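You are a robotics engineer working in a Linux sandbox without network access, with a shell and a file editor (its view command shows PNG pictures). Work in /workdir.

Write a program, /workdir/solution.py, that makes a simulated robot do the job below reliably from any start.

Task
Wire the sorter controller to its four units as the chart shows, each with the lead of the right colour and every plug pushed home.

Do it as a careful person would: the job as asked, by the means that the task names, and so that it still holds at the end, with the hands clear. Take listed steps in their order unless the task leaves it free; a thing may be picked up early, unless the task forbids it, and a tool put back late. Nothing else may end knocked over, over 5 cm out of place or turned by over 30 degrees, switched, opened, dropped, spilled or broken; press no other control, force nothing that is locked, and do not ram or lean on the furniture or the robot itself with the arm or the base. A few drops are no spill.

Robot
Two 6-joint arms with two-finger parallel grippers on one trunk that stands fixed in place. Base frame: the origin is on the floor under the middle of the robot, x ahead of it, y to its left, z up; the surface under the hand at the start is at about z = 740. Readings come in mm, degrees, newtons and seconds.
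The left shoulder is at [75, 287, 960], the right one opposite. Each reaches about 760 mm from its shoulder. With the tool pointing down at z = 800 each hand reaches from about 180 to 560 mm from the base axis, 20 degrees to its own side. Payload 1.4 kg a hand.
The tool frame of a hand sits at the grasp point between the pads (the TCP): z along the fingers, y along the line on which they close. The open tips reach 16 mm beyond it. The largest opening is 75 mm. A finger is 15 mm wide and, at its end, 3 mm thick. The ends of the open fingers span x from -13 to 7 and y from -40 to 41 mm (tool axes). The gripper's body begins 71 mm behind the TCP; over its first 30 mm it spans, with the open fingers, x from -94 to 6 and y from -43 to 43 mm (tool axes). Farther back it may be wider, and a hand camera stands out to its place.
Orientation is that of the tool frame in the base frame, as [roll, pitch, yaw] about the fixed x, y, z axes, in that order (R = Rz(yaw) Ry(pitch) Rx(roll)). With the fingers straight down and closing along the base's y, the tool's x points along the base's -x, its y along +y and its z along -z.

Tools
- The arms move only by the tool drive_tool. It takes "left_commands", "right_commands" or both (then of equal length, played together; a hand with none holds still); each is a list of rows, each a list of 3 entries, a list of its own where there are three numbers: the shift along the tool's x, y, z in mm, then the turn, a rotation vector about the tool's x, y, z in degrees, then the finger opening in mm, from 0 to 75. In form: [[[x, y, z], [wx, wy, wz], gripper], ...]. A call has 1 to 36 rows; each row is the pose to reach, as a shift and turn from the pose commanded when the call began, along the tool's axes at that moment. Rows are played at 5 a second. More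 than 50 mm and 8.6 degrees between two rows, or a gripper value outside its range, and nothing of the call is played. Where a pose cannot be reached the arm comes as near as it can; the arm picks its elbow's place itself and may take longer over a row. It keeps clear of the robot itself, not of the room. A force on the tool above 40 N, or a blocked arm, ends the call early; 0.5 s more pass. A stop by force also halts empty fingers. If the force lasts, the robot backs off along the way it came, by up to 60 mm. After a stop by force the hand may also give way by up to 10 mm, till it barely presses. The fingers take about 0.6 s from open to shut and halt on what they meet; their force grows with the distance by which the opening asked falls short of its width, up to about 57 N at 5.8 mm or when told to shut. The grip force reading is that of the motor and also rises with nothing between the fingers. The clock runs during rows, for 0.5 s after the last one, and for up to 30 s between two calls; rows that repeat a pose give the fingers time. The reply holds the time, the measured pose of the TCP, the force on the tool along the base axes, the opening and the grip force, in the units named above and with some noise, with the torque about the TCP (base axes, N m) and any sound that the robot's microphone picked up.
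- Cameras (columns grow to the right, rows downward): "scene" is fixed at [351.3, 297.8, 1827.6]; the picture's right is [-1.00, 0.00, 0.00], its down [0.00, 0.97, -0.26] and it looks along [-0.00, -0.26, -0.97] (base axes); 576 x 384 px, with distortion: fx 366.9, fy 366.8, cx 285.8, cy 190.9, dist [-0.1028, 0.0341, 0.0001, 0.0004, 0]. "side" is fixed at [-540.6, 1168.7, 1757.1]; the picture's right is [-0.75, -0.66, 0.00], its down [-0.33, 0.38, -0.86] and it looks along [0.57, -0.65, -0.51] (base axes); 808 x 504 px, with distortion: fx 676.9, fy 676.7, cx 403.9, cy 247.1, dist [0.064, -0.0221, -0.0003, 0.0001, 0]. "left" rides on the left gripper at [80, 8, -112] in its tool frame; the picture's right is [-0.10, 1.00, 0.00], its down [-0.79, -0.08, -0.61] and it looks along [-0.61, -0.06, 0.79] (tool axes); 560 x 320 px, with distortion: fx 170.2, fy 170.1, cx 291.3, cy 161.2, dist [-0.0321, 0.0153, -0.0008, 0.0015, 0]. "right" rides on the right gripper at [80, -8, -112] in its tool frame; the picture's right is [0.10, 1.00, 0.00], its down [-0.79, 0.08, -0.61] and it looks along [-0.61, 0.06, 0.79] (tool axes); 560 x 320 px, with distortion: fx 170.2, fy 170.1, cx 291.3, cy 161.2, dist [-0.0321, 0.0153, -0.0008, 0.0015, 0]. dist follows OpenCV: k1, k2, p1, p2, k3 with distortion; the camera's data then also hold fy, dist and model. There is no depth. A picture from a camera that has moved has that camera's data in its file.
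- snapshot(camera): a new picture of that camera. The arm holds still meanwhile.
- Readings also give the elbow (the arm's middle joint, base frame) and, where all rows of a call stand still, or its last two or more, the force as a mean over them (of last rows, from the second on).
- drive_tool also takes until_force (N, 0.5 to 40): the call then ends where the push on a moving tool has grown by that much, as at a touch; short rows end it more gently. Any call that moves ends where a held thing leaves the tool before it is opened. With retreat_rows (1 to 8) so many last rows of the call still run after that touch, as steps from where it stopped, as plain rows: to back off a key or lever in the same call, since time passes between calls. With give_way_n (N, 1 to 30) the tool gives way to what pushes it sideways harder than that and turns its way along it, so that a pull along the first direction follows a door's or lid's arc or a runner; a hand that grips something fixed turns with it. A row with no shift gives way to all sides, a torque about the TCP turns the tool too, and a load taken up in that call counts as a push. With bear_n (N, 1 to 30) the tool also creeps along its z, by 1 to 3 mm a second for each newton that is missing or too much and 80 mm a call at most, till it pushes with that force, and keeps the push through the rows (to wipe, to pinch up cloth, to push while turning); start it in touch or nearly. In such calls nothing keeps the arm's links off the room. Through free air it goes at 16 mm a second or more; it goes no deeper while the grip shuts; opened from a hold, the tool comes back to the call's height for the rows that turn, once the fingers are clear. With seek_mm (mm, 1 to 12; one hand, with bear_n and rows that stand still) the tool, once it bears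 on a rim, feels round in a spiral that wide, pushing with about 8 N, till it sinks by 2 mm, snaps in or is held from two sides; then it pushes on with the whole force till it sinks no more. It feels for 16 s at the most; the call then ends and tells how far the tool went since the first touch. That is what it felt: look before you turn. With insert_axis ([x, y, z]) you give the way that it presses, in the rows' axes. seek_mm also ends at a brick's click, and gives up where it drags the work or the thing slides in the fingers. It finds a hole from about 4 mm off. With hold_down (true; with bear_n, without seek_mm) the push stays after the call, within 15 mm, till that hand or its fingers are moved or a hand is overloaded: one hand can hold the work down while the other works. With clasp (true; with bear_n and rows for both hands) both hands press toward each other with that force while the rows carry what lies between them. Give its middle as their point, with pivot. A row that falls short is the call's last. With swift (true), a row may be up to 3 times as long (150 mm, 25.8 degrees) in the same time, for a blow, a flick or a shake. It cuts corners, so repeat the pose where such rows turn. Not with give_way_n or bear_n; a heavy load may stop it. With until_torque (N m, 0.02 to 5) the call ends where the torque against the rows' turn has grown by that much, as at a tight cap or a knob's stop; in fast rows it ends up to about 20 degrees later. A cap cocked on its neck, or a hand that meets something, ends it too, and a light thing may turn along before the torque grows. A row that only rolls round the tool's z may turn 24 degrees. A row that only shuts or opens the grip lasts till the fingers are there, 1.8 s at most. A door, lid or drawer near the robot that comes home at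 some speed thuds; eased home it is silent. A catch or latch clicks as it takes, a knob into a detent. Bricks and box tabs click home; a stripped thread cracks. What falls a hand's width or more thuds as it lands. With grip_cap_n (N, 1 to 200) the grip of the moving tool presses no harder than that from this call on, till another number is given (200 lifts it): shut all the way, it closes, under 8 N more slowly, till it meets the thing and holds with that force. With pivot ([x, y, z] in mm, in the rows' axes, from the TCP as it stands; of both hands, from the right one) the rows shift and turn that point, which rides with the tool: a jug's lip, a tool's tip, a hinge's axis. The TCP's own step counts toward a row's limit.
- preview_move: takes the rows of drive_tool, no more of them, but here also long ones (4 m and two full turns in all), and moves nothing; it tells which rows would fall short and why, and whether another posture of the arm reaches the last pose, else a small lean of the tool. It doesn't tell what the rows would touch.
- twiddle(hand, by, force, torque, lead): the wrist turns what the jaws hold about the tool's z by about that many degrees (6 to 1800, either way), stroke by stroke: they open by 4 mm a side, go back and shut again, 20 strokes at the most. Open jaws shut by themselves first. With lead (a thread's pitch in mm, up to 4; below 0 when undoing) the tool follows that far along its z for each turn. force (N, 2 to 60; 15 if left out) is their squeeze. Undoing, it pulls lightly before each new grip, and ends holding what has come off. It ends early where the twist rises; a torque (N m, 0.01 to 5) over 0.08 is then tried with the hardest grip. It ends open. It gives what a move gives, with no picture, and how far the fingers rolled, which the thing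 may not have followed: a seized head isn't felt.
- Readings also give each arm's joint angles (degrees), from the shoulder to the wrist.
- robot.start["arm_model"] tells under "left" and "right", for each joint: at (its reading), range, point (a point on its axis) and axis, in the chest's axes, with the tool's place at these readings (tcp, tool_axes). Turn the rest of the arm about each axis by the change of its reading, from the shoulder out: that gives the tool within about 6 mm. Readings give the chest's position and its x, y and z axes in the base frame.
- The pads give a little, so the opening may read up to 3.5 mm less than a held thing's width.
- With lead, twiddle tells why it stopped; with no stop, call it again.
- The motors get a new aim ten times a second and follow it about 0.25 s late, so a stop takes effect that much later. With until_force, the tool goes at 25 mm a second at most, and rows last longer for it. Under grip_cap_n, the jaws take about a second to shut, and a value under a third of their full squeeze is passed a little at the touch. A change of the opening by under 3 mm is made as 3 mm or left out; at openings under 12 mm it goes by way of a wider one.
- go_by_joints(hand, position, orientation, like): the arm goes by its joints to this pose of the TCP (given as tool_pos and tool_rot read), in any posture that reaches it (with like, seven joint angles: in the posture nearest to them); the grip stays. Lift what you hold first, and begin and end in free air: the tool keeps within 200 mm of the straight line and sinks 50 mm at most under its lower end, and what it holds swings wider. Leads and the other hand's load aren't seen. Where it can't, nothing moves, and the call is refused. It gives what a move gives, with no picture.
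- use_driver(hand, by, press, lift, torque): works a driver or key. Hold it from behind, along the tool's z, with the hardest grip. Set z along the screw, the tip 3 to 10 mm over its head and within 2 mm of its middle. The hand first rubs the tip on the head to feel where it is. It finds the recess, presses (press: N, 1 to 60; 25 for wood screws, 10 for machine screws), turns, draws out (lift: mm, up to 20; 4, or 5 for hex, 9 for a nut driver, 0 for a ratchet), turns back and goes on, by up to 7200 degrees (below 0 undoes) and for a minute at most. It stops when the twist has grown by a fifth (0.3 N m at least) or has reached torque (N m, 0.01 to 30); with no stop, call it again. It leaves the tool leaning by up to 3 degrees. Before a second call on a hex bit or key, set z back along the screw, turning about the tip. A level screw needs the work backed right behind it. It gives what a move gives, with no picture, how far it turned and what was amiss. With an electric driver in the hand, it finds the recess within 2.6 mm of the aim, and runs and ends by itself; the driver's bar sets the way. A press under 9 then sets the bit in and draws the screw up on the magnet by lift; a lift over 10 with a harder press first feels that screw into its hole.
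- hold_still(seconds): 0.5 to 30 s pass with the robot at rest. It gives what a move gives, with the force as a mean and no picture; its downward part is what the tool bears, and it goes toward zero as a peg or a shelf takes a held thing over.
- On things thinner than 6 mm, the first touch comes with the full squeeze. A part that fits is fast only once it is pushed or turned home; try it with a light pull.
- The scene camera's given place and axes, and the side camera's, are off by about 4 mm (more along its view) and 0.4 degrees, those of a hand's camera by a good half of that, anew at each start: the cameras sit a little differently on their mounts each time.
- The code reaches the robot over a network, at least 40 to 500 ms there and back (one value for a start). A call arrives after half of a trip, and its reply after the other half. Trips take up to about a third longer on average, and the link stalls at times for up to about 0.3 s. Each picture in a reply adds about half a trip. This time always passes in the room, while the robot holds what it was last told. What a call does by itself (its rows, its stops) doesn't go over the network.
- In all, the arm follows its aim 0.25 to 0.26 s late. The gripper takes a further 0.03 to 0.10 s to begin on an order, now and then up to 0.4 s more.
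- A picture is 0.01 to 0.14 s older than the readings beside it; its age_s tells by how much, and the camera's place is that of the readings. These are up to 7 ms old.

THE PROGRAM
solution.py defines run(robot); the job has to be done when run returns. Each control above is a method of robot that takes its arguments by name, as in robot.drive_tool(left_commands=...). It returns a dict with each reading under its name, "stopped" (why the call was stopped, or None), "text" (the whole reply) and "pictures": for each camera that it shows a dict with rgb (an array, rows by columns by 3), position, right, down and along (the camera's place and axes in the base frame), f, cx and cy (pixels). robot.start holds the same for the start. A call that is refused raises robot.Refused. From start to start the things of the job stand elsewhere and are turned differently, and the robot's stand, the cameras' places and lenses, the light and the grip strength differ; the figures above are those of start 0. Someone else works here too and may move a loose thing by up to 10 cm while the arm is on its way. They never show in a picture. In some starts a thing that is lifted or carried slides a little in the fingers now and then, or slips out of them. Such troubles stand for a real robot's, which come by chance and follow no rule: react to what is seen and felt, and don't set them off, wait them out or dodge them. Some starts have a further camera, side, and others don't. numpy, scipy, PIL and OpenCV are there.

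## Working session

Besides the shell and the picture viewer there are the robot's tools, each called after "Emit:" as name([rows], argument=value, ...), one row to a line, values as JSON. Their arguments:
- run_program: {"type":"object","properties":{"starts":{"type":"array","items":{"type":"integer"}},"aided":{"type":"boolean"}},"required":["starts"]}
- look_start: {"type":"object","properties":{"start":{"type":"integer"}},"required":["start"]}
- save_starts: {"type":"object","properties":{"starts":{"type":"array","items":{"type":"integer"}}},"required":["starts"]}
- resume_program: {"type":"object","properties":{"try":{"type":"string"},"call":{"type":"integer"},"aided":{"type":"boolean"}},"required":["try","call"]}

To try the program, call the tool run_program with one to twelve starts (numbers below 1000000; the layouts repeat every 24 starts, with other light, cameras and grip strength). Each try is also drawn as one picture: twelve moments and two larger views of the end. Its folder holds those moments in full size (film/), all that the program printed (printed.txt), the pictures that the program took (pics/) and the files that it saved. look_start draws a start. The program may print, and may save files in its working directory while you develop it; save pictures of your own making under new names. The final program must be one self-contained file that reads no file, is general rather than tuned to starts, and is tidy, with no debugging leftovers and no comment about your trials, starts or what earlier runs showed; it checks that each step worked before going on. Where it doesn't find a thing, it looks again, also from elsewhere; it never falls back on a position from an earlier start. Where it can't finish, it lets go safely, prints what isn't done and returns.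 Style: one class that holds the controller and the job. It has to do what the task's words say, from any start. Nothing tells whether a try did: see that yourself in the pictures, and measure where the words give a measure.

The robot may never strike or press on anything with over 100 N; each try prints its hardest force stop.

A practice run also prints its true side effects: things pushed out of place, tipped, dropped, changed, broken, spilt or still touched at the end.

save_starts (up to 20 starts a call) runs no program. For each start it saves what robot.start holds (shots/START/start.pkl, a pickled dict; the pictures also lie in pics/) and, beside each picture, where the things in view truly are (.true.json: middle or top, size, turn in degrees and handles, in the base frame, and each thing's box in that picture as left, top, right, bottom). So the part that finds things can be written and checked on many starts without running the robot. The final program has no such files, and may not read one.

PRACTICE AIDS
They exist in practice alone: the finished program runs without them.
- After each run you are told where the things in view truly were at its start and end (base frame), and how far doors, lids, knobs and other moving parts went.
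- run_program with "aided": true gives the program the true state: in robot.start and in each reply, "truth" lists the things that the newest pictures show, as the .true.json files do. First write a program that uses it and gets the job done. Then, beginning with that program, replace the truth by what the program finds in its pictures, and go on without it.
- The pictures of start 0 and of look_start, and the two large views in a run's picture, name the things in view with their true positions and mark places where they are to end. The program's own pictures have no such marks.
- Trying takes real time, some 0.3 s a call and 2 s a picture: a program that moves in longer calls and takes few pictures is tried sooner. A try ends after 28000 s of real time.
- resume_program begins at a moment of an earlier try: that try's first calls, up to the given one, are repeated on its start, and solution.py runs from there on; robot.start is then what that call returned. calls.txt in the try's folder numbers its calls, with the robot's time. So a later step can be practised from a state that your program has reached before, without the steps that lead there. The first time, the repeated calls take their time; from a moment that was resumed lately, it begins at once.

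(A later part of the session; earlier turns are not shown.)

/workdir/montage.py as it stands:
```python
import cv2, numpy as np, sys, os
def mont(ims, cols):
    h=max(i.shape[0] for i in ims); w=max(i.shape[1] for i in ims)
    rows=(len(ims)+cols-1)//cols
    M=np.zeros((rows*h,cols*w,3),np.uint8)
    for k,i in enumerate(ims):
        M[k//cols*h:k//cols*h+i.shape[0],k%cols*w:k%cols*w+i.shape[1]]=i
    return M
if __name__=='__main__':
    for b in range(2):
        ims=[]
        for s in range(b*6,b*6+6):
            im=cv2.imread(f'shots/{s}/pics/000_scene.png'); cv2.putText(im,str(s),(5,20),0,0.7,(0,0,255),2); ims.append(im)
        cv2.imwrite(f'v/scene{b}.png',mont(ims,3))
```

View /workdir/v/scene2.png

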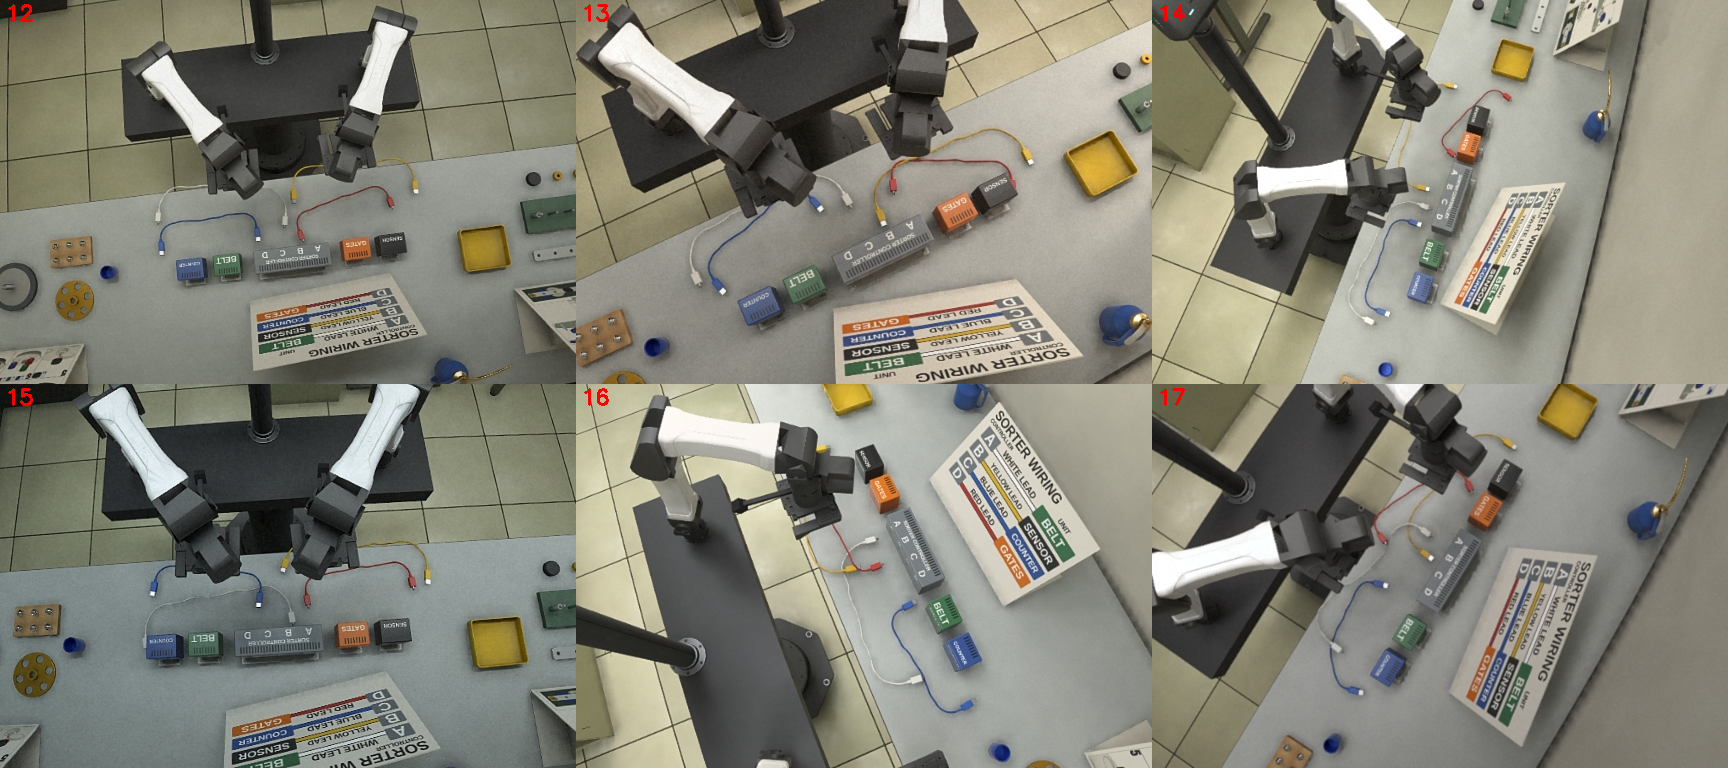

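View /workdir/v/scene3.png

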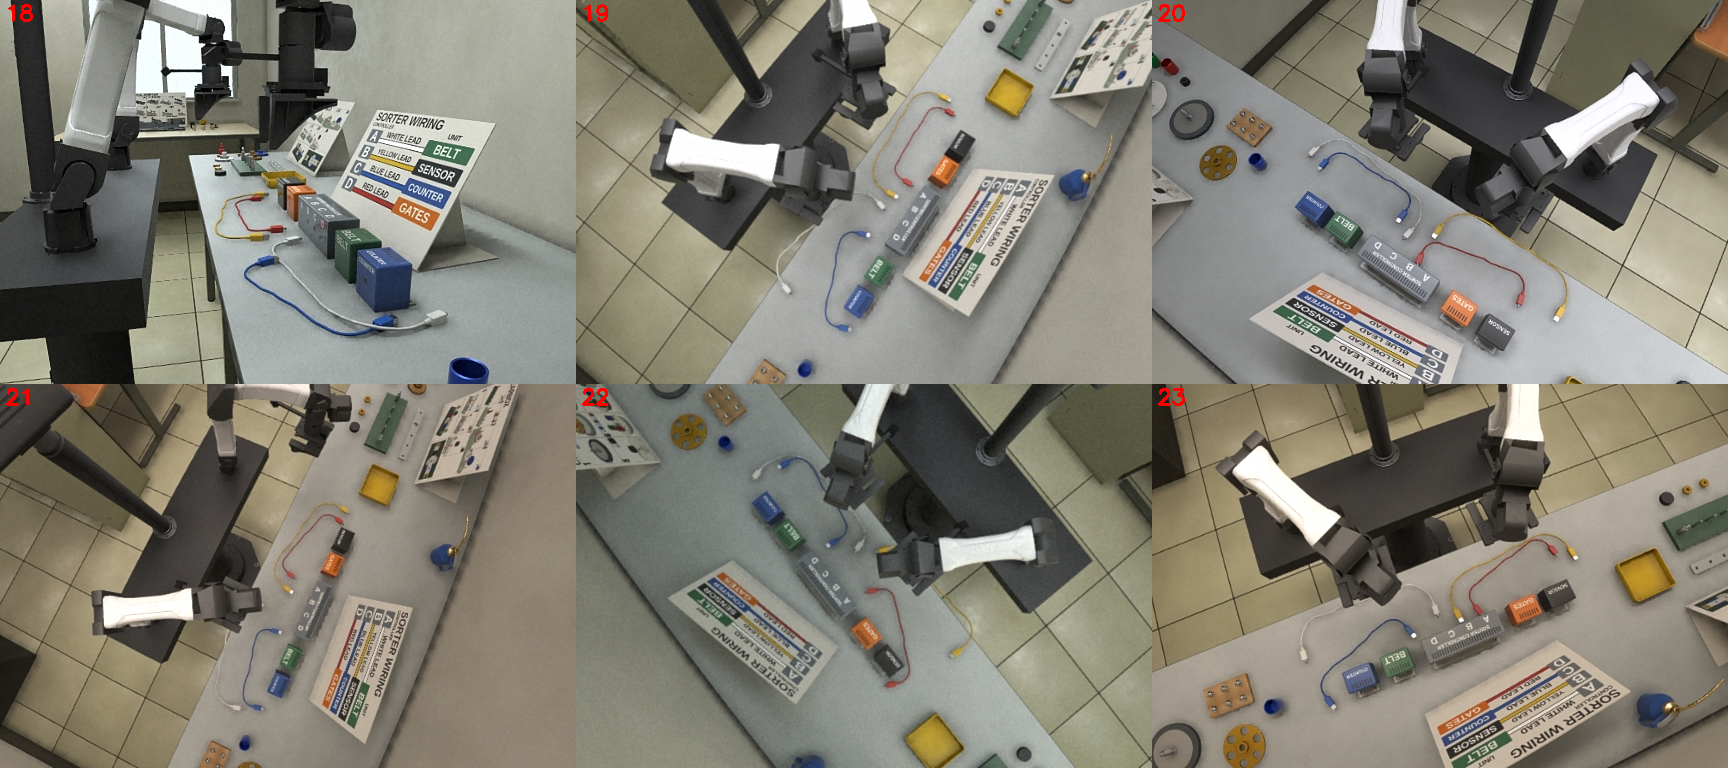

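```bash
cd /workdir; python3 -c "
from montage import *
im=cv2.imread('shots/18/pics/000_scene.png')[150:350,200:470]
cv2.imwrite('v/a.png',cv2.resize(im,None,fx=5,fy=5,interpolation=cv2.INTER_CUBIC))
ims=[]
for s in range(12):
    im=cv2.imread(f'shots/{s}/pics/000_side.png'); cv2.putText(im,str(s),(5,20),0,0.7,(0,0,255),2); ims.append(cv2.resize(im,None,fx=.6,fy=.6,interpolation=cv2.INTER_AREA))
cv2.imwrite('v/b.png',mont(ims,4))
"; cat shots/14/pics/*.true.json | python3 -c "
import sys,re
t=sys.stdin.read()
print(re.findall(r'\{\"name\": \"wiring chart.*?\}',t))"
```

```text
['{"name": "wiring chart", "centre": [712.0, -118.0, 873.0], "size": [420.0, 193.0, 265.0], "yaw": -101.0, "tilt": 0, "foot_top_z": [740.0, 1005.0], "box": [107, 191, 283, 312]}', '{"name": "wiring chart", "centre": [712.0, -118.0, 873.0], "size": [420.0, 193.0, 265.0], "yaw": -101.0, "tilt": 0, "foot_top_z": [740.0, 1005.0], "box": [190, 184, 359, 312]}', '{"name": "wiring chart", "centre": [712.0, -118.0, 873.0], "size": [420.0, 193.0, 265.0], "yaw": -101.0, "tilt": 0, "foot_top_z": [740.0, 1005.0], "box": [288, 182, 414, 336]}', '{"name": "wiring chart", "centre": [712.0, -118.0, 873.0], "size": [420.0, 193.0, 265.0], "yaw": -101.0, "tilt": 0, "foot_top_z": [740.0, 1005.0], "box": [466, 125, 715, 370]}']
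```

View /workdir/v/a.png

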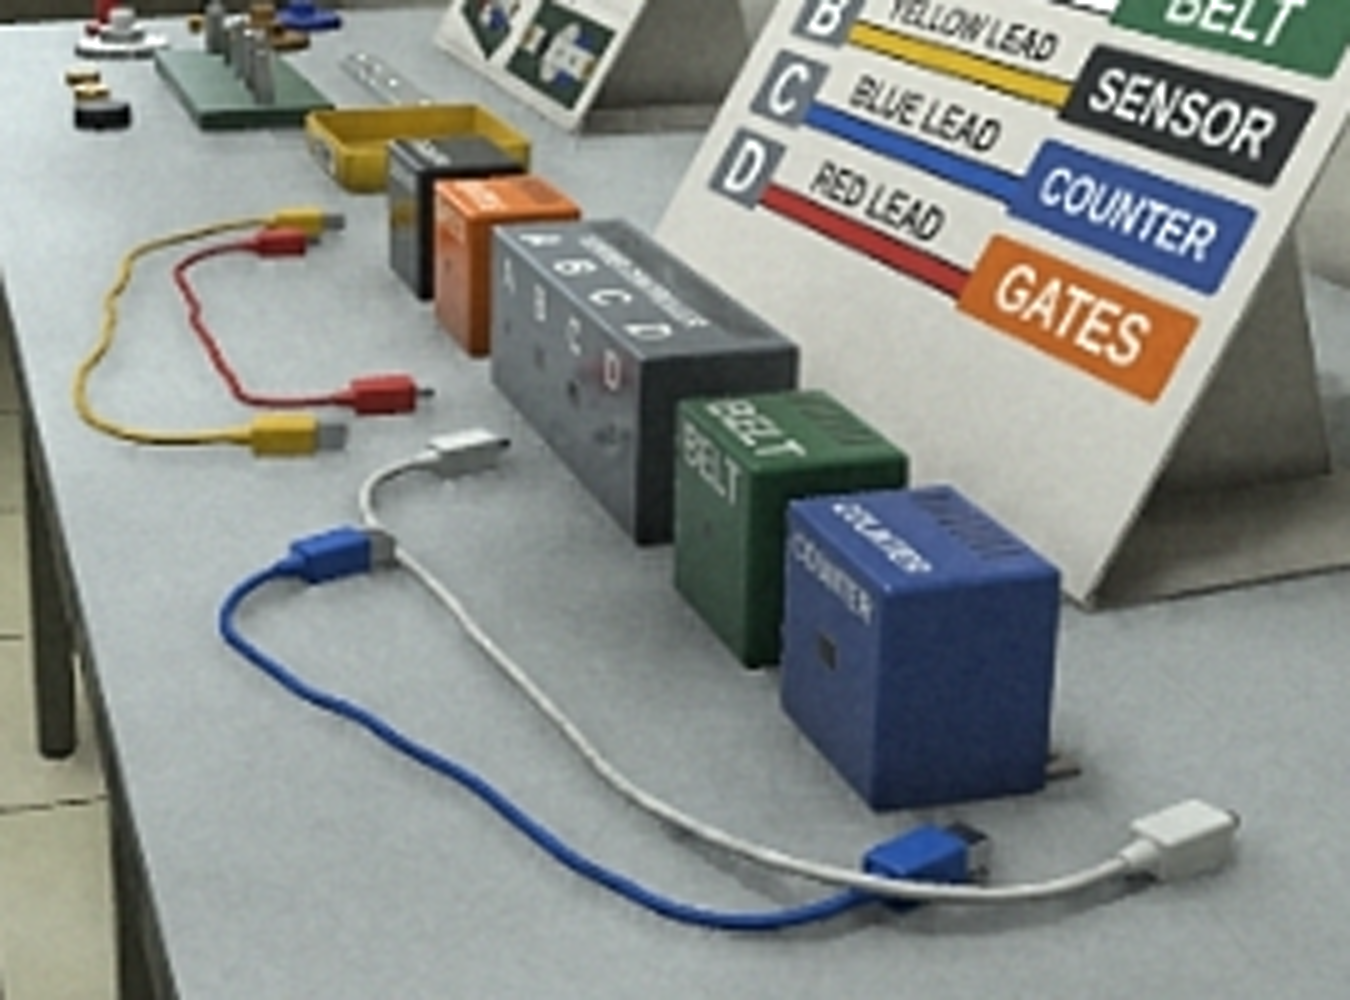

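View /workdir/v/b.png

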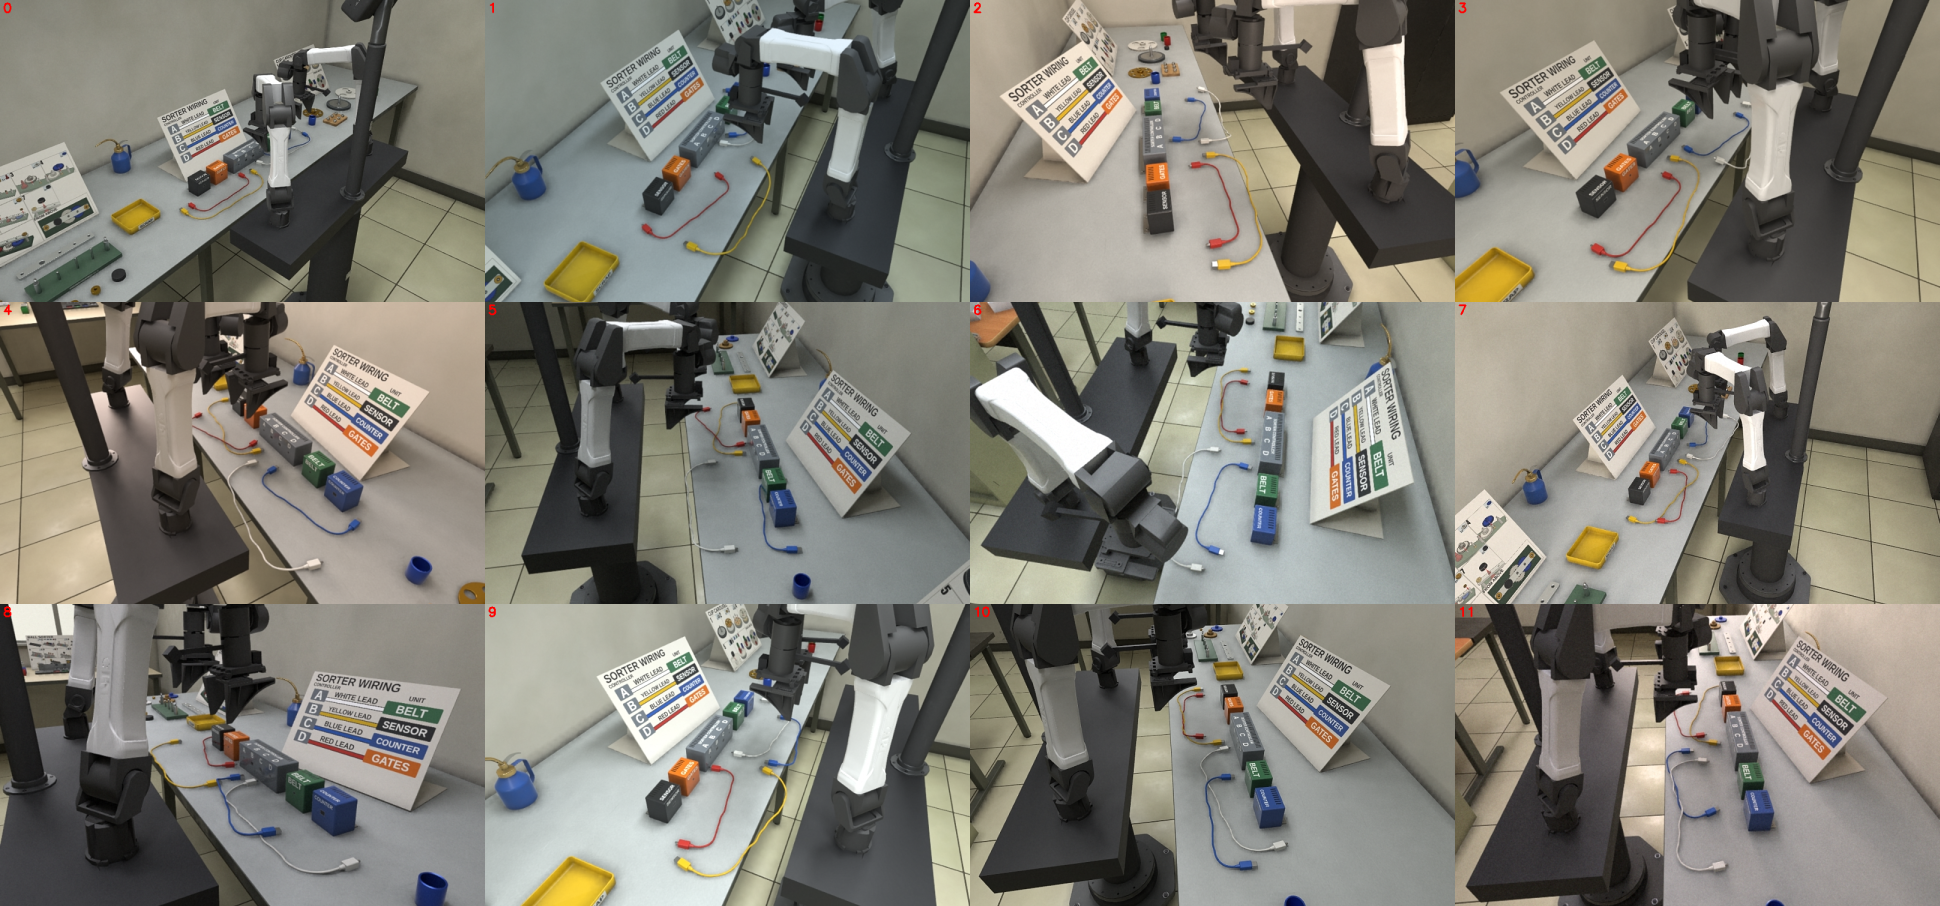

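```bash
cd /workdir; cat > kin.py <<'E'
import numpy as np, pickle
from scipy.spatial.transform import Rotation as Rot
from scipy.optimize import least_squares
class Arm:
    def __init__(s, st, hand):
        m=st['arm_model'][hand]; s.at=np.array(m['at']); s.rng=np.array(m['range']); s.pt=np.array(m['point']); s.ax=np.array(m['axis'])
        s.tcp=np.array(m['tcp']); s.R=np.array(m['tool_axes']).T; s.chest=np.array(st['chest position'])
        s.idx=[0,1,3,4,5,6]
    def fk(s,q):
        R=np.eye(3); t=np.zeros(3)
        for i in s.idx:
            Ri=Rot.from_rotvec(s.ax[i]/np.linalg.norm(s.ax[i])*np.radians(q[i]-s.at[i])).as_matrix()
            t=t+R@(s.pt[i]-Ri@s.pt[i]); R=R@Ri
        return R@s.tcp+t+s.chest, R@s.R
    def ik(s,p,R,q0=None):
        q=(s.at if q0 is None else q0).copy()
        def f(x):
            q[s.idx]=x; pp,RR=s.fk(q)
            return np.r_[pp-p, 300*Rot.from_matrix(RR@R.T).as_rotvec()]
        r=least_squares(f,q[s.idx],bounds=(s.rng[s.idx,0],s.rng[s.idx,1]))
        q[s.idx]=r.x
        return q.copy(), np.linalg.norm(r.fun)
def ori(yaw,tilt):
    return Rot.from_euler('z',yaw,degrees=True).as_matrix()@Rot.from_euler('y',-tilt,degrees=True).as_matrix()@np.diag([-1.,1,-1])
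if __name__=='__main__':
    np.set_printoptions(precision=0,suppress=True,linewidth=200)
    st=pickle.load(open('shots/0/start.pkl','rb'))
    for h in ['left','right']:
        a=Arm(st,h)
        sg=1 if h=='left' else -1
        for p in [(500,0,770),(500,-60*sg,770),(560,-100*sg,770),(560,-150*sg,770),(500,250*sg,770),(635,243*sg,750),(607,400*sg,750),(300,0,750),(330,300*sg,750),(380,400*sg,750)]:
            print(h,p)
            for tilt in [0,15,30,45,60]:
                q,e=a.ik(np.array(p,float),ori(0,tilt)); print('    ',tilt,q,round(e,1))
        break
E
python3 kin.py
```

```text
left (500, 0, 770)
     0 [32. 84.  0. 14. 78. 90. 32.] 27.7
     15 [34. 69.  0. 44. 55. 98. 33.] 0.0
     30 [ 37.  55.   0.  74.  26. 108.  33.] 0.0
     45 [ 40.  49.   0.  93.   1. 117.  31.] 0.0
     60 [ 43.  49.   0. 105. -26. 126.  25.] 0.0
left (500, -60, 770)
     0 [37. 85.  0. 14. 75. 90. 37.] 53.9
     15 [39. 84.  0. 14. 69. 99. 38.] 15.1
     30 [ 42.  66.   0.  52.  39. 110.  38.] 0.0
     45 [ 46.  57.   0.  76.  12. 120.  36.] 0.0
     60 [ 49.  56.   0.  90. -15. 130.  30.] 0.0
left (560, -100, 770)
     0 [36. 85.  0. 14. 68. 90. 38.] 109.5
     15 [39. 85.  0. 14. 61. 99. 37.] 70.4
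     30 [ 41.  86.   0.  14.  53. 109.  36.] 32.4
     45 [ 44.  81.   0.  28.  35. 119.  34.] 0.0
     60 [ 47.  70.   0.  60.  -0. 129.  28.] 0.0
left (560, -150, 770)
     0 [40. 85.  0. 14. 65. 90. 41.] 133.3
     15 [ 42.  85.   0.  14.  58. 100.  40.] 96.0
     30 [ 44.  86.   0.  14.  50. 110.  39.] 60.1
     45 [ 47.  89.   0.  14.  40. 121.  36.] 26.6
     60 [ 50.  86.   0.  27.  19. 132.  31.] 0.0
left (500, 250, 770)
     0 [ 6. 60.  0. 63. 57. 90.  6.] 0.0
     15 [ 6. 45.  0. 90. 30. 92.  6.] 0.0
     30 [  7.  36.   0. 110.   3.  94.   6.] 0.0
     45 [  8.  33.   0. 127. -25.  96.   6.] 0.0
     60 [  9.  38.   0. 138. -56.  98.   4.] 0.0
left (635, 243, 750)
     0 [ 5. 87.  0. 14. 72. 90.  5.] 67.1
     15 [ 6. 86.  0. 14. 63. 91.  5.] 17.8
     30 [ 6. 65.  0. 59. 26. 93.  5.] 0.0
     45 [ 7. 57.  0. 85. -6. 95.  5.] 0.0
     60 [  7.  56.   0. 100. -36.  96.   4.] 0.0
left (607, 400, 750)
     0 [-10.  87.   0.  14.  74.  90. -10.] 49.9
     15 [-10.  86.   0.  14.  65.  87. -10.] 1.1
     30 [-11.  60.   0.  70.  21.  84. -10.] 0.0
     45 [-12.  53.   0.  92. -10.  81.  -9.] 0.0
     60 [-13.  53.   0. 106. -39.  79.  -7.] 0.0
left (300, 0, 750)
     0 [47. 46.  0. 94. 39. 90. 47.] 0.0
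     15 [ 51.  39.   0. 107.  24. 102.  50.] 0.0
     30 [ 57.  35.   0. 118.  10. 115.  53.] 0.0
     45 [ 63.  34.   0. 126.  -5. 129.  54.] 0.0
     60 [ 69.  39.   0. 132. -23. 144.  52.] 0.0
left (330, 300, 750)
     0 [ -0.  31.   0. 124.  25.  90.  -0.] 0.0
     15 [ -0.  21.   0. 140.   4.  90.  -0.] 0.0
     30 [ -0.  16.   0. 156. -22.  90.  -0.] 0.0
     45 [ -0.  23.   0. 169. -57.  90.  -0.] 0.0
     60 [ -0.  37.   0. 174. -88.  90.  -0.] 22.9
left (380, 400, 750)
     0 [-15.  40.   0. 106.  34.  90. -15.] 0.0
     15 [-17.  31.   0. 123.  12.  86. -17.] 0.0
     30 [-20.  25.   0. 139. -12.  80. -18.] 0.0
     45 [-23.  26.   0. 152. -41.  74. -17.] 0.0
     60 [-27.  40.   0. 161. -78.  67. -14.] 0.0
```

```bash
cd /workdir; cat > base.py <<'E'
import numpy as np, pickle, cv2, time
from scipy.spatial.transform import Rotation as Rot
np.set_printoptions(precision=1,suppress=True,linewidth=200)
def ori(yaw,tilt):
    return Rot.from_euler('z',yaw,degrees=True).as_matrix()@Rot.from_euler('y',-tilt,degrees=True).as_matrix()@np.diag([-1.,1,-1])
class Bot:
    def __init__(s,robot):
        s.r=robot; s.last=robot.start; s.n=0
        s.cmd={h:s.pose(h) for h in ('left','right')}
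        s.grip={h:s.last[h+'_width'] for h in ('left','right')}
        s.grip={h:min(75,v) for h,v in s.grip.items()}
    def pose(s,h):
        return np.array(s.last[h+'_tool_pos'],float), Rot.from_euler('xyz',s.last[h+'_tool_rot'],degrees=True).as_matrix()
    def show(s,h,tag=''):
        l=s.last; p,R=s.pose(h); cp,cR=s.cmd[h]
        print(tag,h,'t',l['t'],'p',p,'p-cmd',p-cp,'rot-cmd',Rot.from_matrix(R@cR.T).as_rotvec(degrees=True),'F',l[h+'_wrist_force'],'w',l[h+'_width'],l[h+'_grasp_force'],'stop',l['stopped'])
    def move(s,h,p,R,g=None,step=30,dstep=6,hold=1,**kw):
        cp,cR=s.cmd[h]; g=s.grip[h] if g is None else g
        d=cR.T@(np.array(p,float)-cp); w=Rot.from_matrix(cR.T@R).as_rotvec(degrees=True)
        n=int(max(1,np.ceil(np.linalg.norm(d)/step),np.ceil(np.linalg.norm(w)/dstep)))
        rows=[[list(d*k/n),list(w*k/n),g] for k in range(1,n+1)]
        rows+= [rows[-1]]*hold
        s.last=s.r.drive_tool(**{h+'_commands':rows},**kw); s.cmd[h]=(np.array(p,float),R); s.grip[h]=g
        s.show(h); return s.last
    def snap(s,cam,tag=None):
        o=s.r.snapshot(camera=cam); s.n+=1
        pickle.dump(o,open(f'snap_{s.n:03d}_{cam}.pkl','wb'))
        return o
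E
cat base.py > solution.py; cat >> solution.py <<'E'
def run(robot):
    b=Bot(robot)
    o=b.move('left',[330,200,900],ori(0,30)); print(o['text']); print(o.keys(), o['pictures'].keys())
    o=b.snap('left'); print(o['text'], o.keys()); print(o.get('truth'))
    b.move('right',[330,-200,900],ori(0,30)); b.snap('right')
    b.snap('scene')
    for y in [200,130,40]:
        b.move('left',[440,y,830],ori(0,30)); b.snap('left')
        b.move('left',[470,y,790],ori(0,30)); b.snap('left')
    b.move('left',[440,40,830],ori(0,30))
    b.move('left',[330,300,900],ori(0,30))
    for y in [-60,-230,-320]:
        b.move('right',[440,y,830],ori(0,30)); b.snap('right')
        b.move('right',[470,y,790],ori(0,30)); b.snap('right')
    b.snap('side')
    b.move('right',[330,-300,900],ori(0,30))
E
```

```text
(no output)
```

Emit:
run_program(starts=[0], aided=true)

```text
start 0: the program ran to its end; ended at 40 s after 33 calls; force stops 1, the hardest at 40 N; side effects: none; picture: runs/004_start0/film.png
truly, at the start (base frame, mm): yellow lead middle [353.0, 197.0, 743.0]; yellow plug middle [455.0, 386.0, 747.0], turned -94.0 degrees; yellow plug middle [429.0, -3.0, 747.0], turned -94.0 degrees; red lead middle [392.0, 200.0, 743.0]; red plug middle [458.0, 343.0, 747.0], turned -91.0 degrees; red plug middle [451.0, 53.0, 747.0], turned -91.0 degrees; white lead middle [414.0, -306.0, 743.0]; white plug middle [458.0, -80.0, 747.0], turned -78.0 degrees; white plug middle [538.0, -462.0, 747.0], turned -78.0 degrees; blue lead middle [430.0, -294.0, 743.0]; blue plug middle [530.0, -171.0, 747.0], turned -105.0 degrees; blue plug middle [454.0, -451.0, 747.0], turned -105.0 degrees
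truly, at the end (base frame, mm): yellow lead middle [353.0, 197.0, 743.0]; yellow plug middle [455.0, 386.0, 747.0], turned -94.0 degrees; yellow plug middle [429.0, -3.0, 747.0], turned -94.0 degrees; red lead middle [392.0, 200.0, 743.0]; red plug middle [458.0, 343.0, 747.0], turned -91.0 degrees; red plug middle [451.0, 53.0, 747.0], turned -91.0 degrees; white lead middle [414.0, -306.0, 743.0]; white plug middle [458.0, -80.0, 747.0], turned -78.0 degrees; white plug middle [538.0, -462.0, 747.0], turned -78.0 degrees; blue lead middle [430.0, -294.0, 743.0]; blue plug middle [530.0, -171.0, 747.0], turned -105.0 degrees; blue plug middle [454.0, -451.0, 747.0], turned -105.0 degrees; sorting cup middle [493.0, -585.0, 762.0], turned -90.0 degrees; scrap tray middle [558.0, 530.0, 755.0], turned -90.0 degrees; bearing ball middle [397.0, -663.0, 761.0], turned -90.0 degrees; bearing ball middle [439.0, -663.0, 761.0], turned -90.0 degrees
.0, 41.0], 'yaw': -105.0, 'tilt': 90, 'foot_top_z': [740.0, 754.0]}, {'name': 'wiring chart', 'centre': [694.0, 37.0, 873.0], 'size': [420.0, 193.0, 265.0], 'yaw': -89.0, 'tilt': 0, 'foot_top_z': [740.0, 1005.0]}, {'name': 'scrap tray', 'centre': [558.0, 530.0, 755.0], 'size': [140.0, 125.0, 30.0], 'yaw': -90.0, 'tilt': 0, 'foot_top_z': [740.0, 770.0]}]
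 right t 4.9 p [ 328.8 -200.6  900.7] p-cmd [-1.2 -0.6  0.7] rot-cmd [0.1 0.3 0.2] F [1.3, -0.1, -0.1] w 75.1 0.1 stop None
 left t 7.9 p [435.5 201.5 830.6] p-cmd [-4.5  1.5  0.6] rot-cmd [0.2 0.2 0.4] F [-2.3, 0.0, -0.2] w 75.1 0.1 stop None
 left t 9.9 p [463.1 200.4 795.3] p-cmd [-6.9  0.4  5.3] rot-cmd [ 0.2  0.6 -0. ] F [-6.0, 1.0, 5.4] w 74.8 0.1 stop None
 left t 12.0 p [436.7 130.7 825.1] p-cmd [-3.3  0.7 -4.9] rot-cmd [ 0.1  0.7 -0.4] F [-0.9, 1.0, -1.0] w 75.1 0.2 stop None
 left t 14.1 p [465.1 128.1 798. ] p-cmd [-4.9 -1.9  8. ] rot-cmd [-0.1 -0.2  0. ] F [-0.3, -0.7, 0.8] w 75.1 0.2 stop stopped in row 3 (left hand): the force on the tool passed its limit at 40 N (the readings are from after the stop); the commanded pose is now the measured one
 left t 16.4 p [432.5  39.7 835.2] p-cmd [-7.5 -0.3  5.2] rot-cmd [ 0.   0.4 -0.3] F [-0.6, 0.6, -1.1] w 75.1 0.2 stop None
 left t 18.4 p [461.7  39.6 800.5] p-cmd [-8.3 -0.4 10.5] rot-cmd [ 0.1 -0.1  0.3] F [-2.5, 0.8, 0.3] w 75.1 0.1 stop None
 left t 20.3 p [438.4  37.8 834.1] p-cmd [-1.6 -2.2  4.1] rot-cmd [-0.3  0.  -0.2] F [2.6, -0.7, -0.2] w 75.1 0.2 stop None
 left t 23.4 p [328.3 296.9 907.2] p-cmd [-1.7 -3.1  7.2] rot-cmd [ 0.1 -0.6  0.4] F [1.8, -0.9, -0.1] w 75.1 0.0 stop None
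 right t 25.8 p [436.5 -61.2 832.2] p-cmd [-3.5 -1.2  2.2] rot-cmd [0.5 0.  0.5] F [-1.6, -2.1, 0.0] w 75.1 0.0 stop None
 right t 27.8 p [463.6 -62.  791.4] p-cmd [-6.4 -2.   1.4] rot-cmd [-0.1  0.3 -0. ] F [-2.3, -1.2, 0.5] w 75.1 0.0 stop None
 right t 30.6 p [ 438.1 -229.8  827.3] p-cmd [-1.9  0.2 -2.7] rot-cmd [-0.2  0.8 -0.2] F [2.4, 0.4, -1.0] w 75.1 0.1 stop None
 right t 32.5 p [ 464.1 -228.7  789.8] p-cmd [-5.9  1.3 -0.2] rot-cmd [-0.1  0.6 -0. ] F [-1.7, 0.4, 0.2] w 75.1 0.1 stop None
 right t 34.8 p [ 441.1 -320.1  827.4] p-cmd [ 1.1 -0.1 -2.6] rot-cmd [-0.1  0.1 -0.2] F [2.4, -0.3, -0.9] w 75.1 0.1 stop None
 right t 37.0 p [ 463.7 -320.9  790. ] p-cmd [-6.3 -0.9  0. ] rot-cmd [ 0.   0.7 -0.1] F [-3.0, -0.1, 0.9] w 75.1 0.0 stop None
 right t 40.2 p [ 331.7 -299.8  901.8] p-cmd [1.7 0.2 1.8] rot-cmd [ 0.2 -0.2  0.6] F [2.8, 0.5, 0.6] w 75.1 0.0 stop None
```

```bash
cd /workdir; ls runs/004_start0 runs/004_start0/pics; head -c 3000 runs/004_start0/printed.txt; cat runs/004_start0/calls.txt | cut -c1-200 | head; python3 -c "
from montage import *
import glob,pickle
fs=sorted(glob.glob('runs/004_start0/snap*.pkl'))
ims=[]
for f in fs:
    o=pickle.load(open(f,'rb'))
    for c,p in o['pictures'].items():
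        if c in('left','right'):
            im=p['rgb'][...,::-1][::-1,::-1].copy(); cv2.putText(im,f[-14:],(5,20),0,0.6,(0,0,255),2); ims.append(im)
cv2.imwrite('v/a.png',mont(ims,3))
"
```

```text
runs/004_start0:
calls.txt
film
film.png
pics
printed.txt
snap_001_left.pkl
snap_002_right.pkl
snap_003_scene.pkl
snap_004_left.pkl
snap_005_left.pkl
snap_006_left.pkl
snap_007_left.pkl
snap_008_left.pkl
snap_009_left.pkl
snap_010_right.pkl
snap_011_right.pkl
snap_012_right.pkl
snap_013_right.pkl
snap_014_right.pkl
snap_015_right.pkl
snap_016_side.pkl
solution.py

runs/004_start0/pics:
000_left.json
000_left.png
000_right.json
000_right.png
000_scene.json
000_scene.png
000_side.json
000_side.png
002_left.json
002_left.png
004_right.json
004_right.png
006_scene.json
006_scene.png
008_left.json
008_left.png
010_left.json
010_left.png
013_left.json
013_left.png
015_left.json
015_left.png
017_left.json
017_left.png
020_left.json
020_left.png
025_right.json
025_right.png
027_right.json
027_right.png
030_right.json
030_right.png
032_right.json
032_right.png
034_right.json
034_right.png
037_right.json
037_right.png
038_side.json
038_side.png
 left t 2.1 p [329.6 199.3 901.2] p-cmd [-0.4 -0.7  1.2] rot-cmd [0.1 0.5 0.2] F [1.9, -0.6, 0.8] w 75.1 0.0 stop None
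t: 2.1
left_tool_pos: [329.6, 199.3, 901.2]
left_tool_rot: [179.9, 29.5, -179.8]
left_wrist_force: [1.9, -0.6, 0.8]
left_wrist_torque: [-0.02, 0.04, 0.01]
left_width: 75.1
left_grasp_force: 0.0
left_joint angles: [24.1, -9.4, 0.0, 133.4, 28.7, 101.8, 21.5]
left_elbow: [39.1, 309.0, 1219.8]
right_tool_pos: [321.9, -227.2, 989.3]
right_tool_rot: [179.7, 0.0, 180.0]
right_wrist_force: [-0.1, -0.4, -0.2]
right_wrist_torque: [0.03, -0.03, -0.02]
right_width: 75.1
right_grasp_force: 0.1
right_joint angles: [13.2, 9.2, 0.0, 92.6, 78.2, 89.7, 13.2]
right_elbow: [120.0, -285.8, 1221.2]
left joints allow a turn about the tool's z of: [150.0, -100.0]
chest position: [0.1, -0.1, 960.0]
chest axes: [[1.0, 0.0, 0.0], [0.0, 1.0, 0.0], [0.0, 0.0, 1.0]]
dict_keys(['stopped', 'text', 't', 'left_tool_pos', 'left_tool_rot', 'left_wrist_force', 'left_wrist_torque', 'left_width', 'left_grasp_force', 'left_joint angles', 'left_elbow', 'right_tool_pos', 'right_tool_rot', 'right_wrist_force', 'right_wrist_torque', 'right_width', 'right_grasp_force', 'right_joint angles', 'right_elbow', "left joints allow a turn about the tool's z of", 'chest position', 'chest axes', 'truth', 'pictures']) dict_keys([])
taken dict_keys(['stopped', 'text', 'taken', 'truth', 'pictures'])
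[{'name': 'yellow lead', 'centre': [353.0, 197.0, 743.0], 'corners': [[401.0, -2.0, 747.0], [426.0, 388.0, 747.0], [369.0, 367.0, 742.0], [350.0, 23.0, 742.0]], 'top_z': 747.0}, {'name': 'yellow plug', 'centre': [455.0, 386.0, 747.0], 'size': [16.0, 14.0, 41.0], 'yaw': -94.0, 'tilt': 90, 'foot_top_z': [740.0, 754.0]}, {'name': 'yellow plug', 'centre': [429.0, -3.0, 747.0], 'size': [16.0, 14.0, 41.0], 'yaw': -94.0, 'tilt': 90, 'foot_top_z': [740.0, 754.0]}, {'name': 'red lead', 'centre': [392.0, 200.0, 743.0], 'corners': [[395.0, 65.0, 744.0], [424.0, 54.0, 747.0], [431.0, 344.0, 747.0], [398.0, 330.0, 743.0]], 'top_z': 747.0}, {'name': 'red plug', 'centre': [458.0, 343.0, 747.0], 'size': [16.0, 14.0, 38.0], 'yaw': -91.0, 'tilt': 90, 'foot_top_z': [740.0, 754.0]}, {'name': 'red plug', 'centre': [451.0, 53.0, 747.0], 'size': [16.0, 14.0, 38.0], 'yaw': -91.0, 'tilt': 90, 'foot_top_z': [740.0, 754.0]}, {'name': 'white lead', 'centre': [414.0, -306.0, 743.0], 'corners': [[414.0, -446.0, 742.0], [511.0, -467.0, 747.0], [431.0, -86.0, 747.0], [415.0, -97.0, 745.0]], 'top_z': 747.0}, {'name': 'white plug', 'centre': [458.0, -80.0, 747.0], 'size': [16.0, 14.0, 38.0], 'yaw': -78.0, 'tilt': 90, 'foot_top_z': [740.0, 754.0]}, {'name': 'white plug', 'centre': [538.0, -462.0, 747.0], 'size': [16.0, 14.0, 38.0], 'yaw': -78.0, 'tilt': 90, 'foot_top_z': [740.0, 754.0]}, {'name': 'blue lead', 'centre': [430.0, -294.0, 743.0], 'corners': [[427.0, -443.0, 747.0], [502.0, -163.0, 747.0], [467.0, -168.0, 743.0], [401.0, -426.0, 744.0]], 'top_z': 747.0}, {'name': 'blue plug', 'centre': [530.0, -171.0, 747.0], 'siz1 2.1 s drive_tool
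2 2.5 s snapshot
3 4.9 s drive_tool
4 5.2 s snapshot
5 5.7 s snapshot
6 7.9 s drive_tool
7 8.3 s snapshot
8 9.9 s drive_tool
9 10.2 s snapshot
10 12.0 s drive_tool
```

View /workdir/v/a.png

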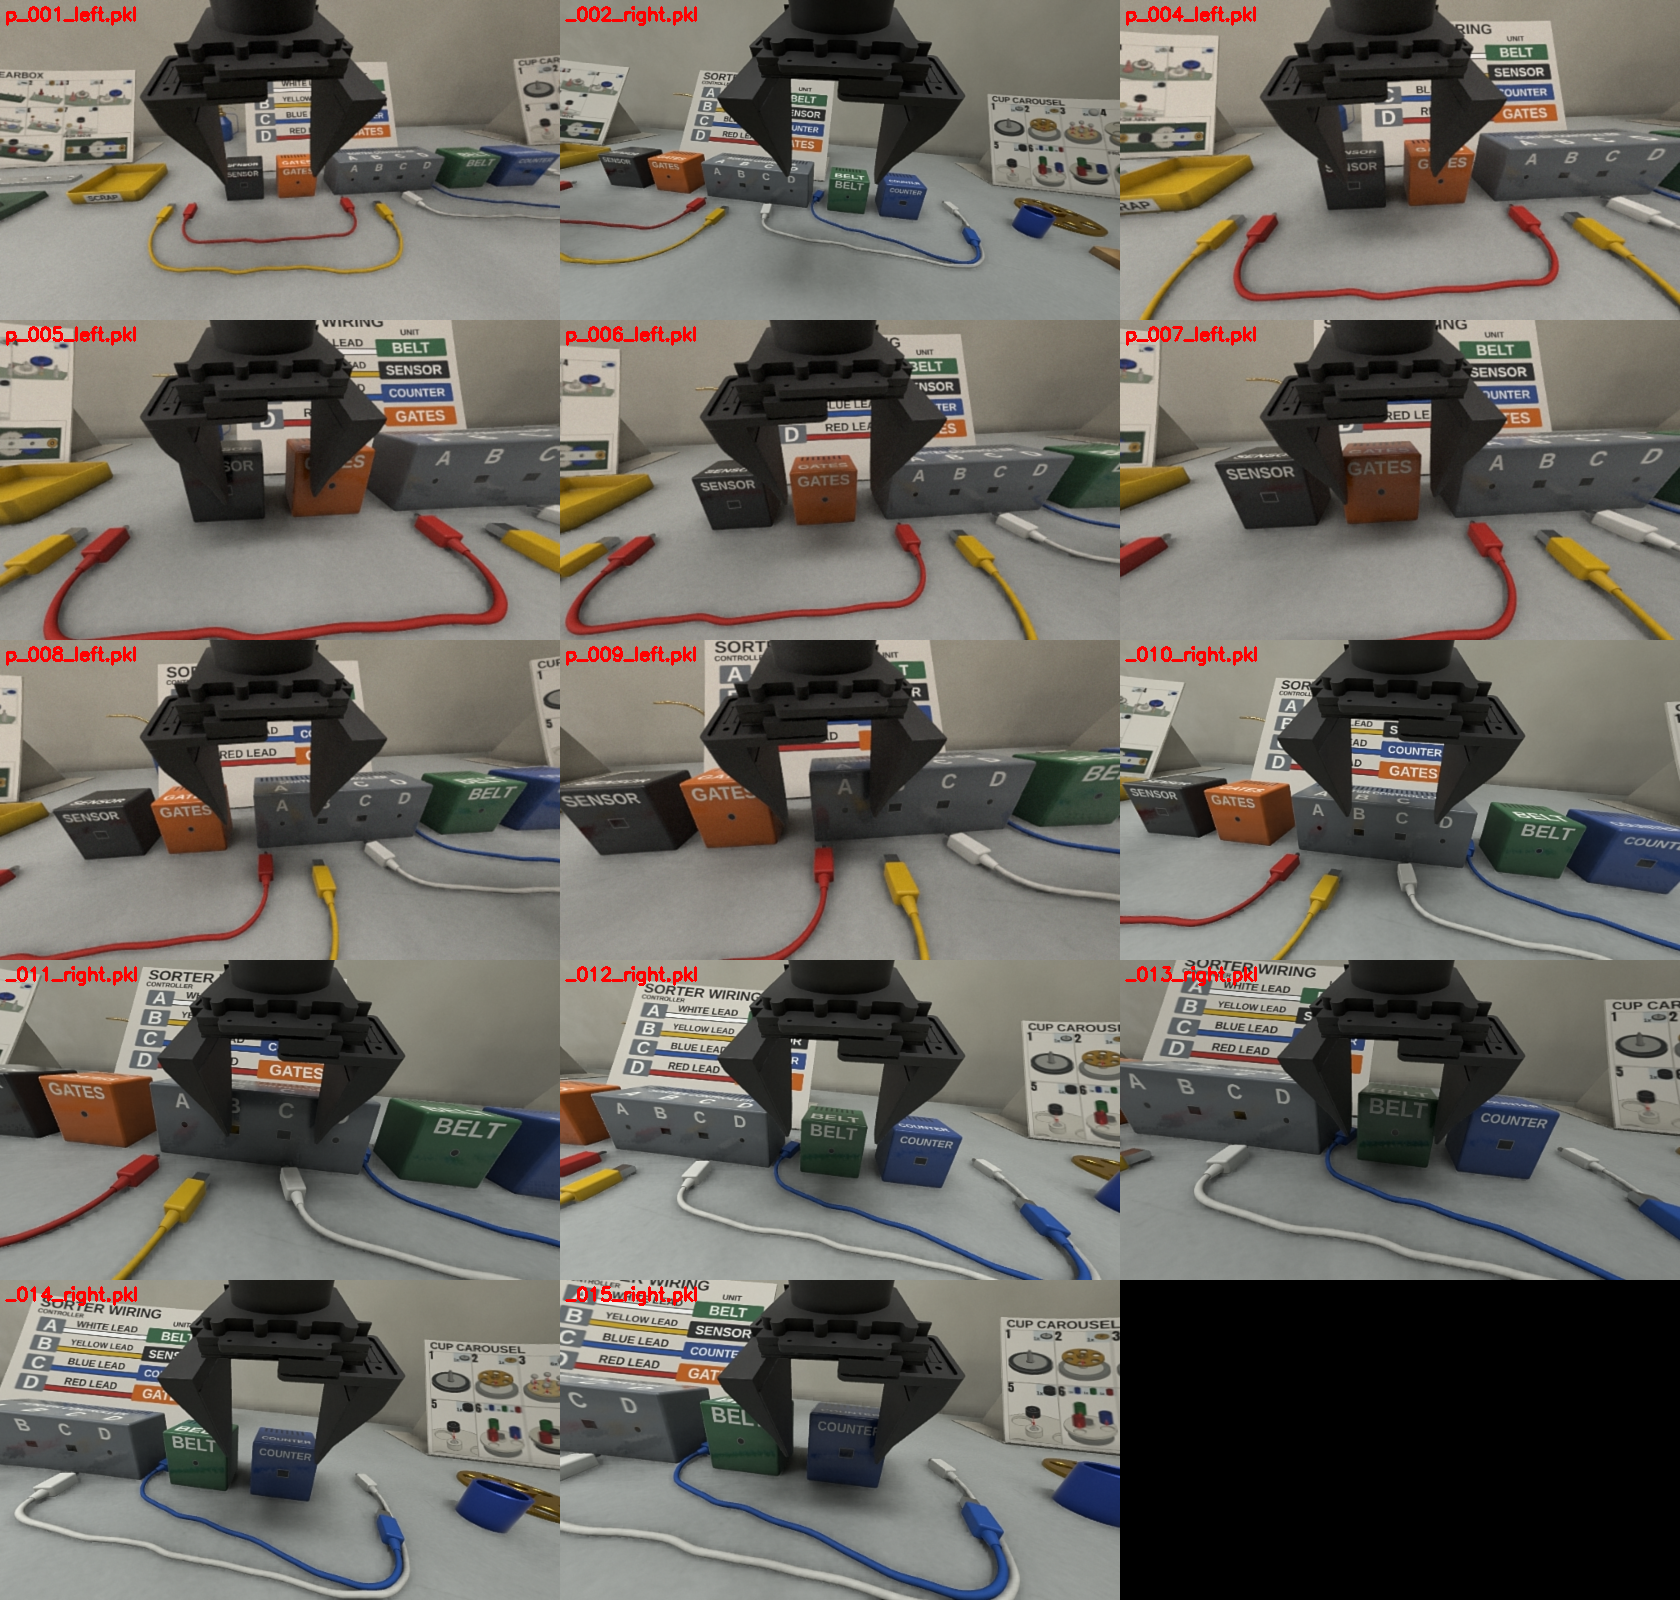

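```bash
cd /workdir; python3 -c "
from montage import *
import glob,pickle
def L(n):
    f=glob.glob(f'runs/004_start0/snap_{n:03d}*.pkl')[0]
    return list(pickle.load(open(f,'rb'))['pictures'].values())[0]['rgb'][...,::-1][::-1,::-1]
def Z(im,k): return cv2.resize(np.clip(im*1.4,0,255).astype(np.uint8),None,fx=k,fy=k,interpolation=cv2.INTER_CUBIC)
cv2.imwrite('v/a.png',np.vstack([Z(L(7)[110:300,80:560],4),Z(L(13)[90:280,0:480],4)]))
"
```

```text
(no output)
```

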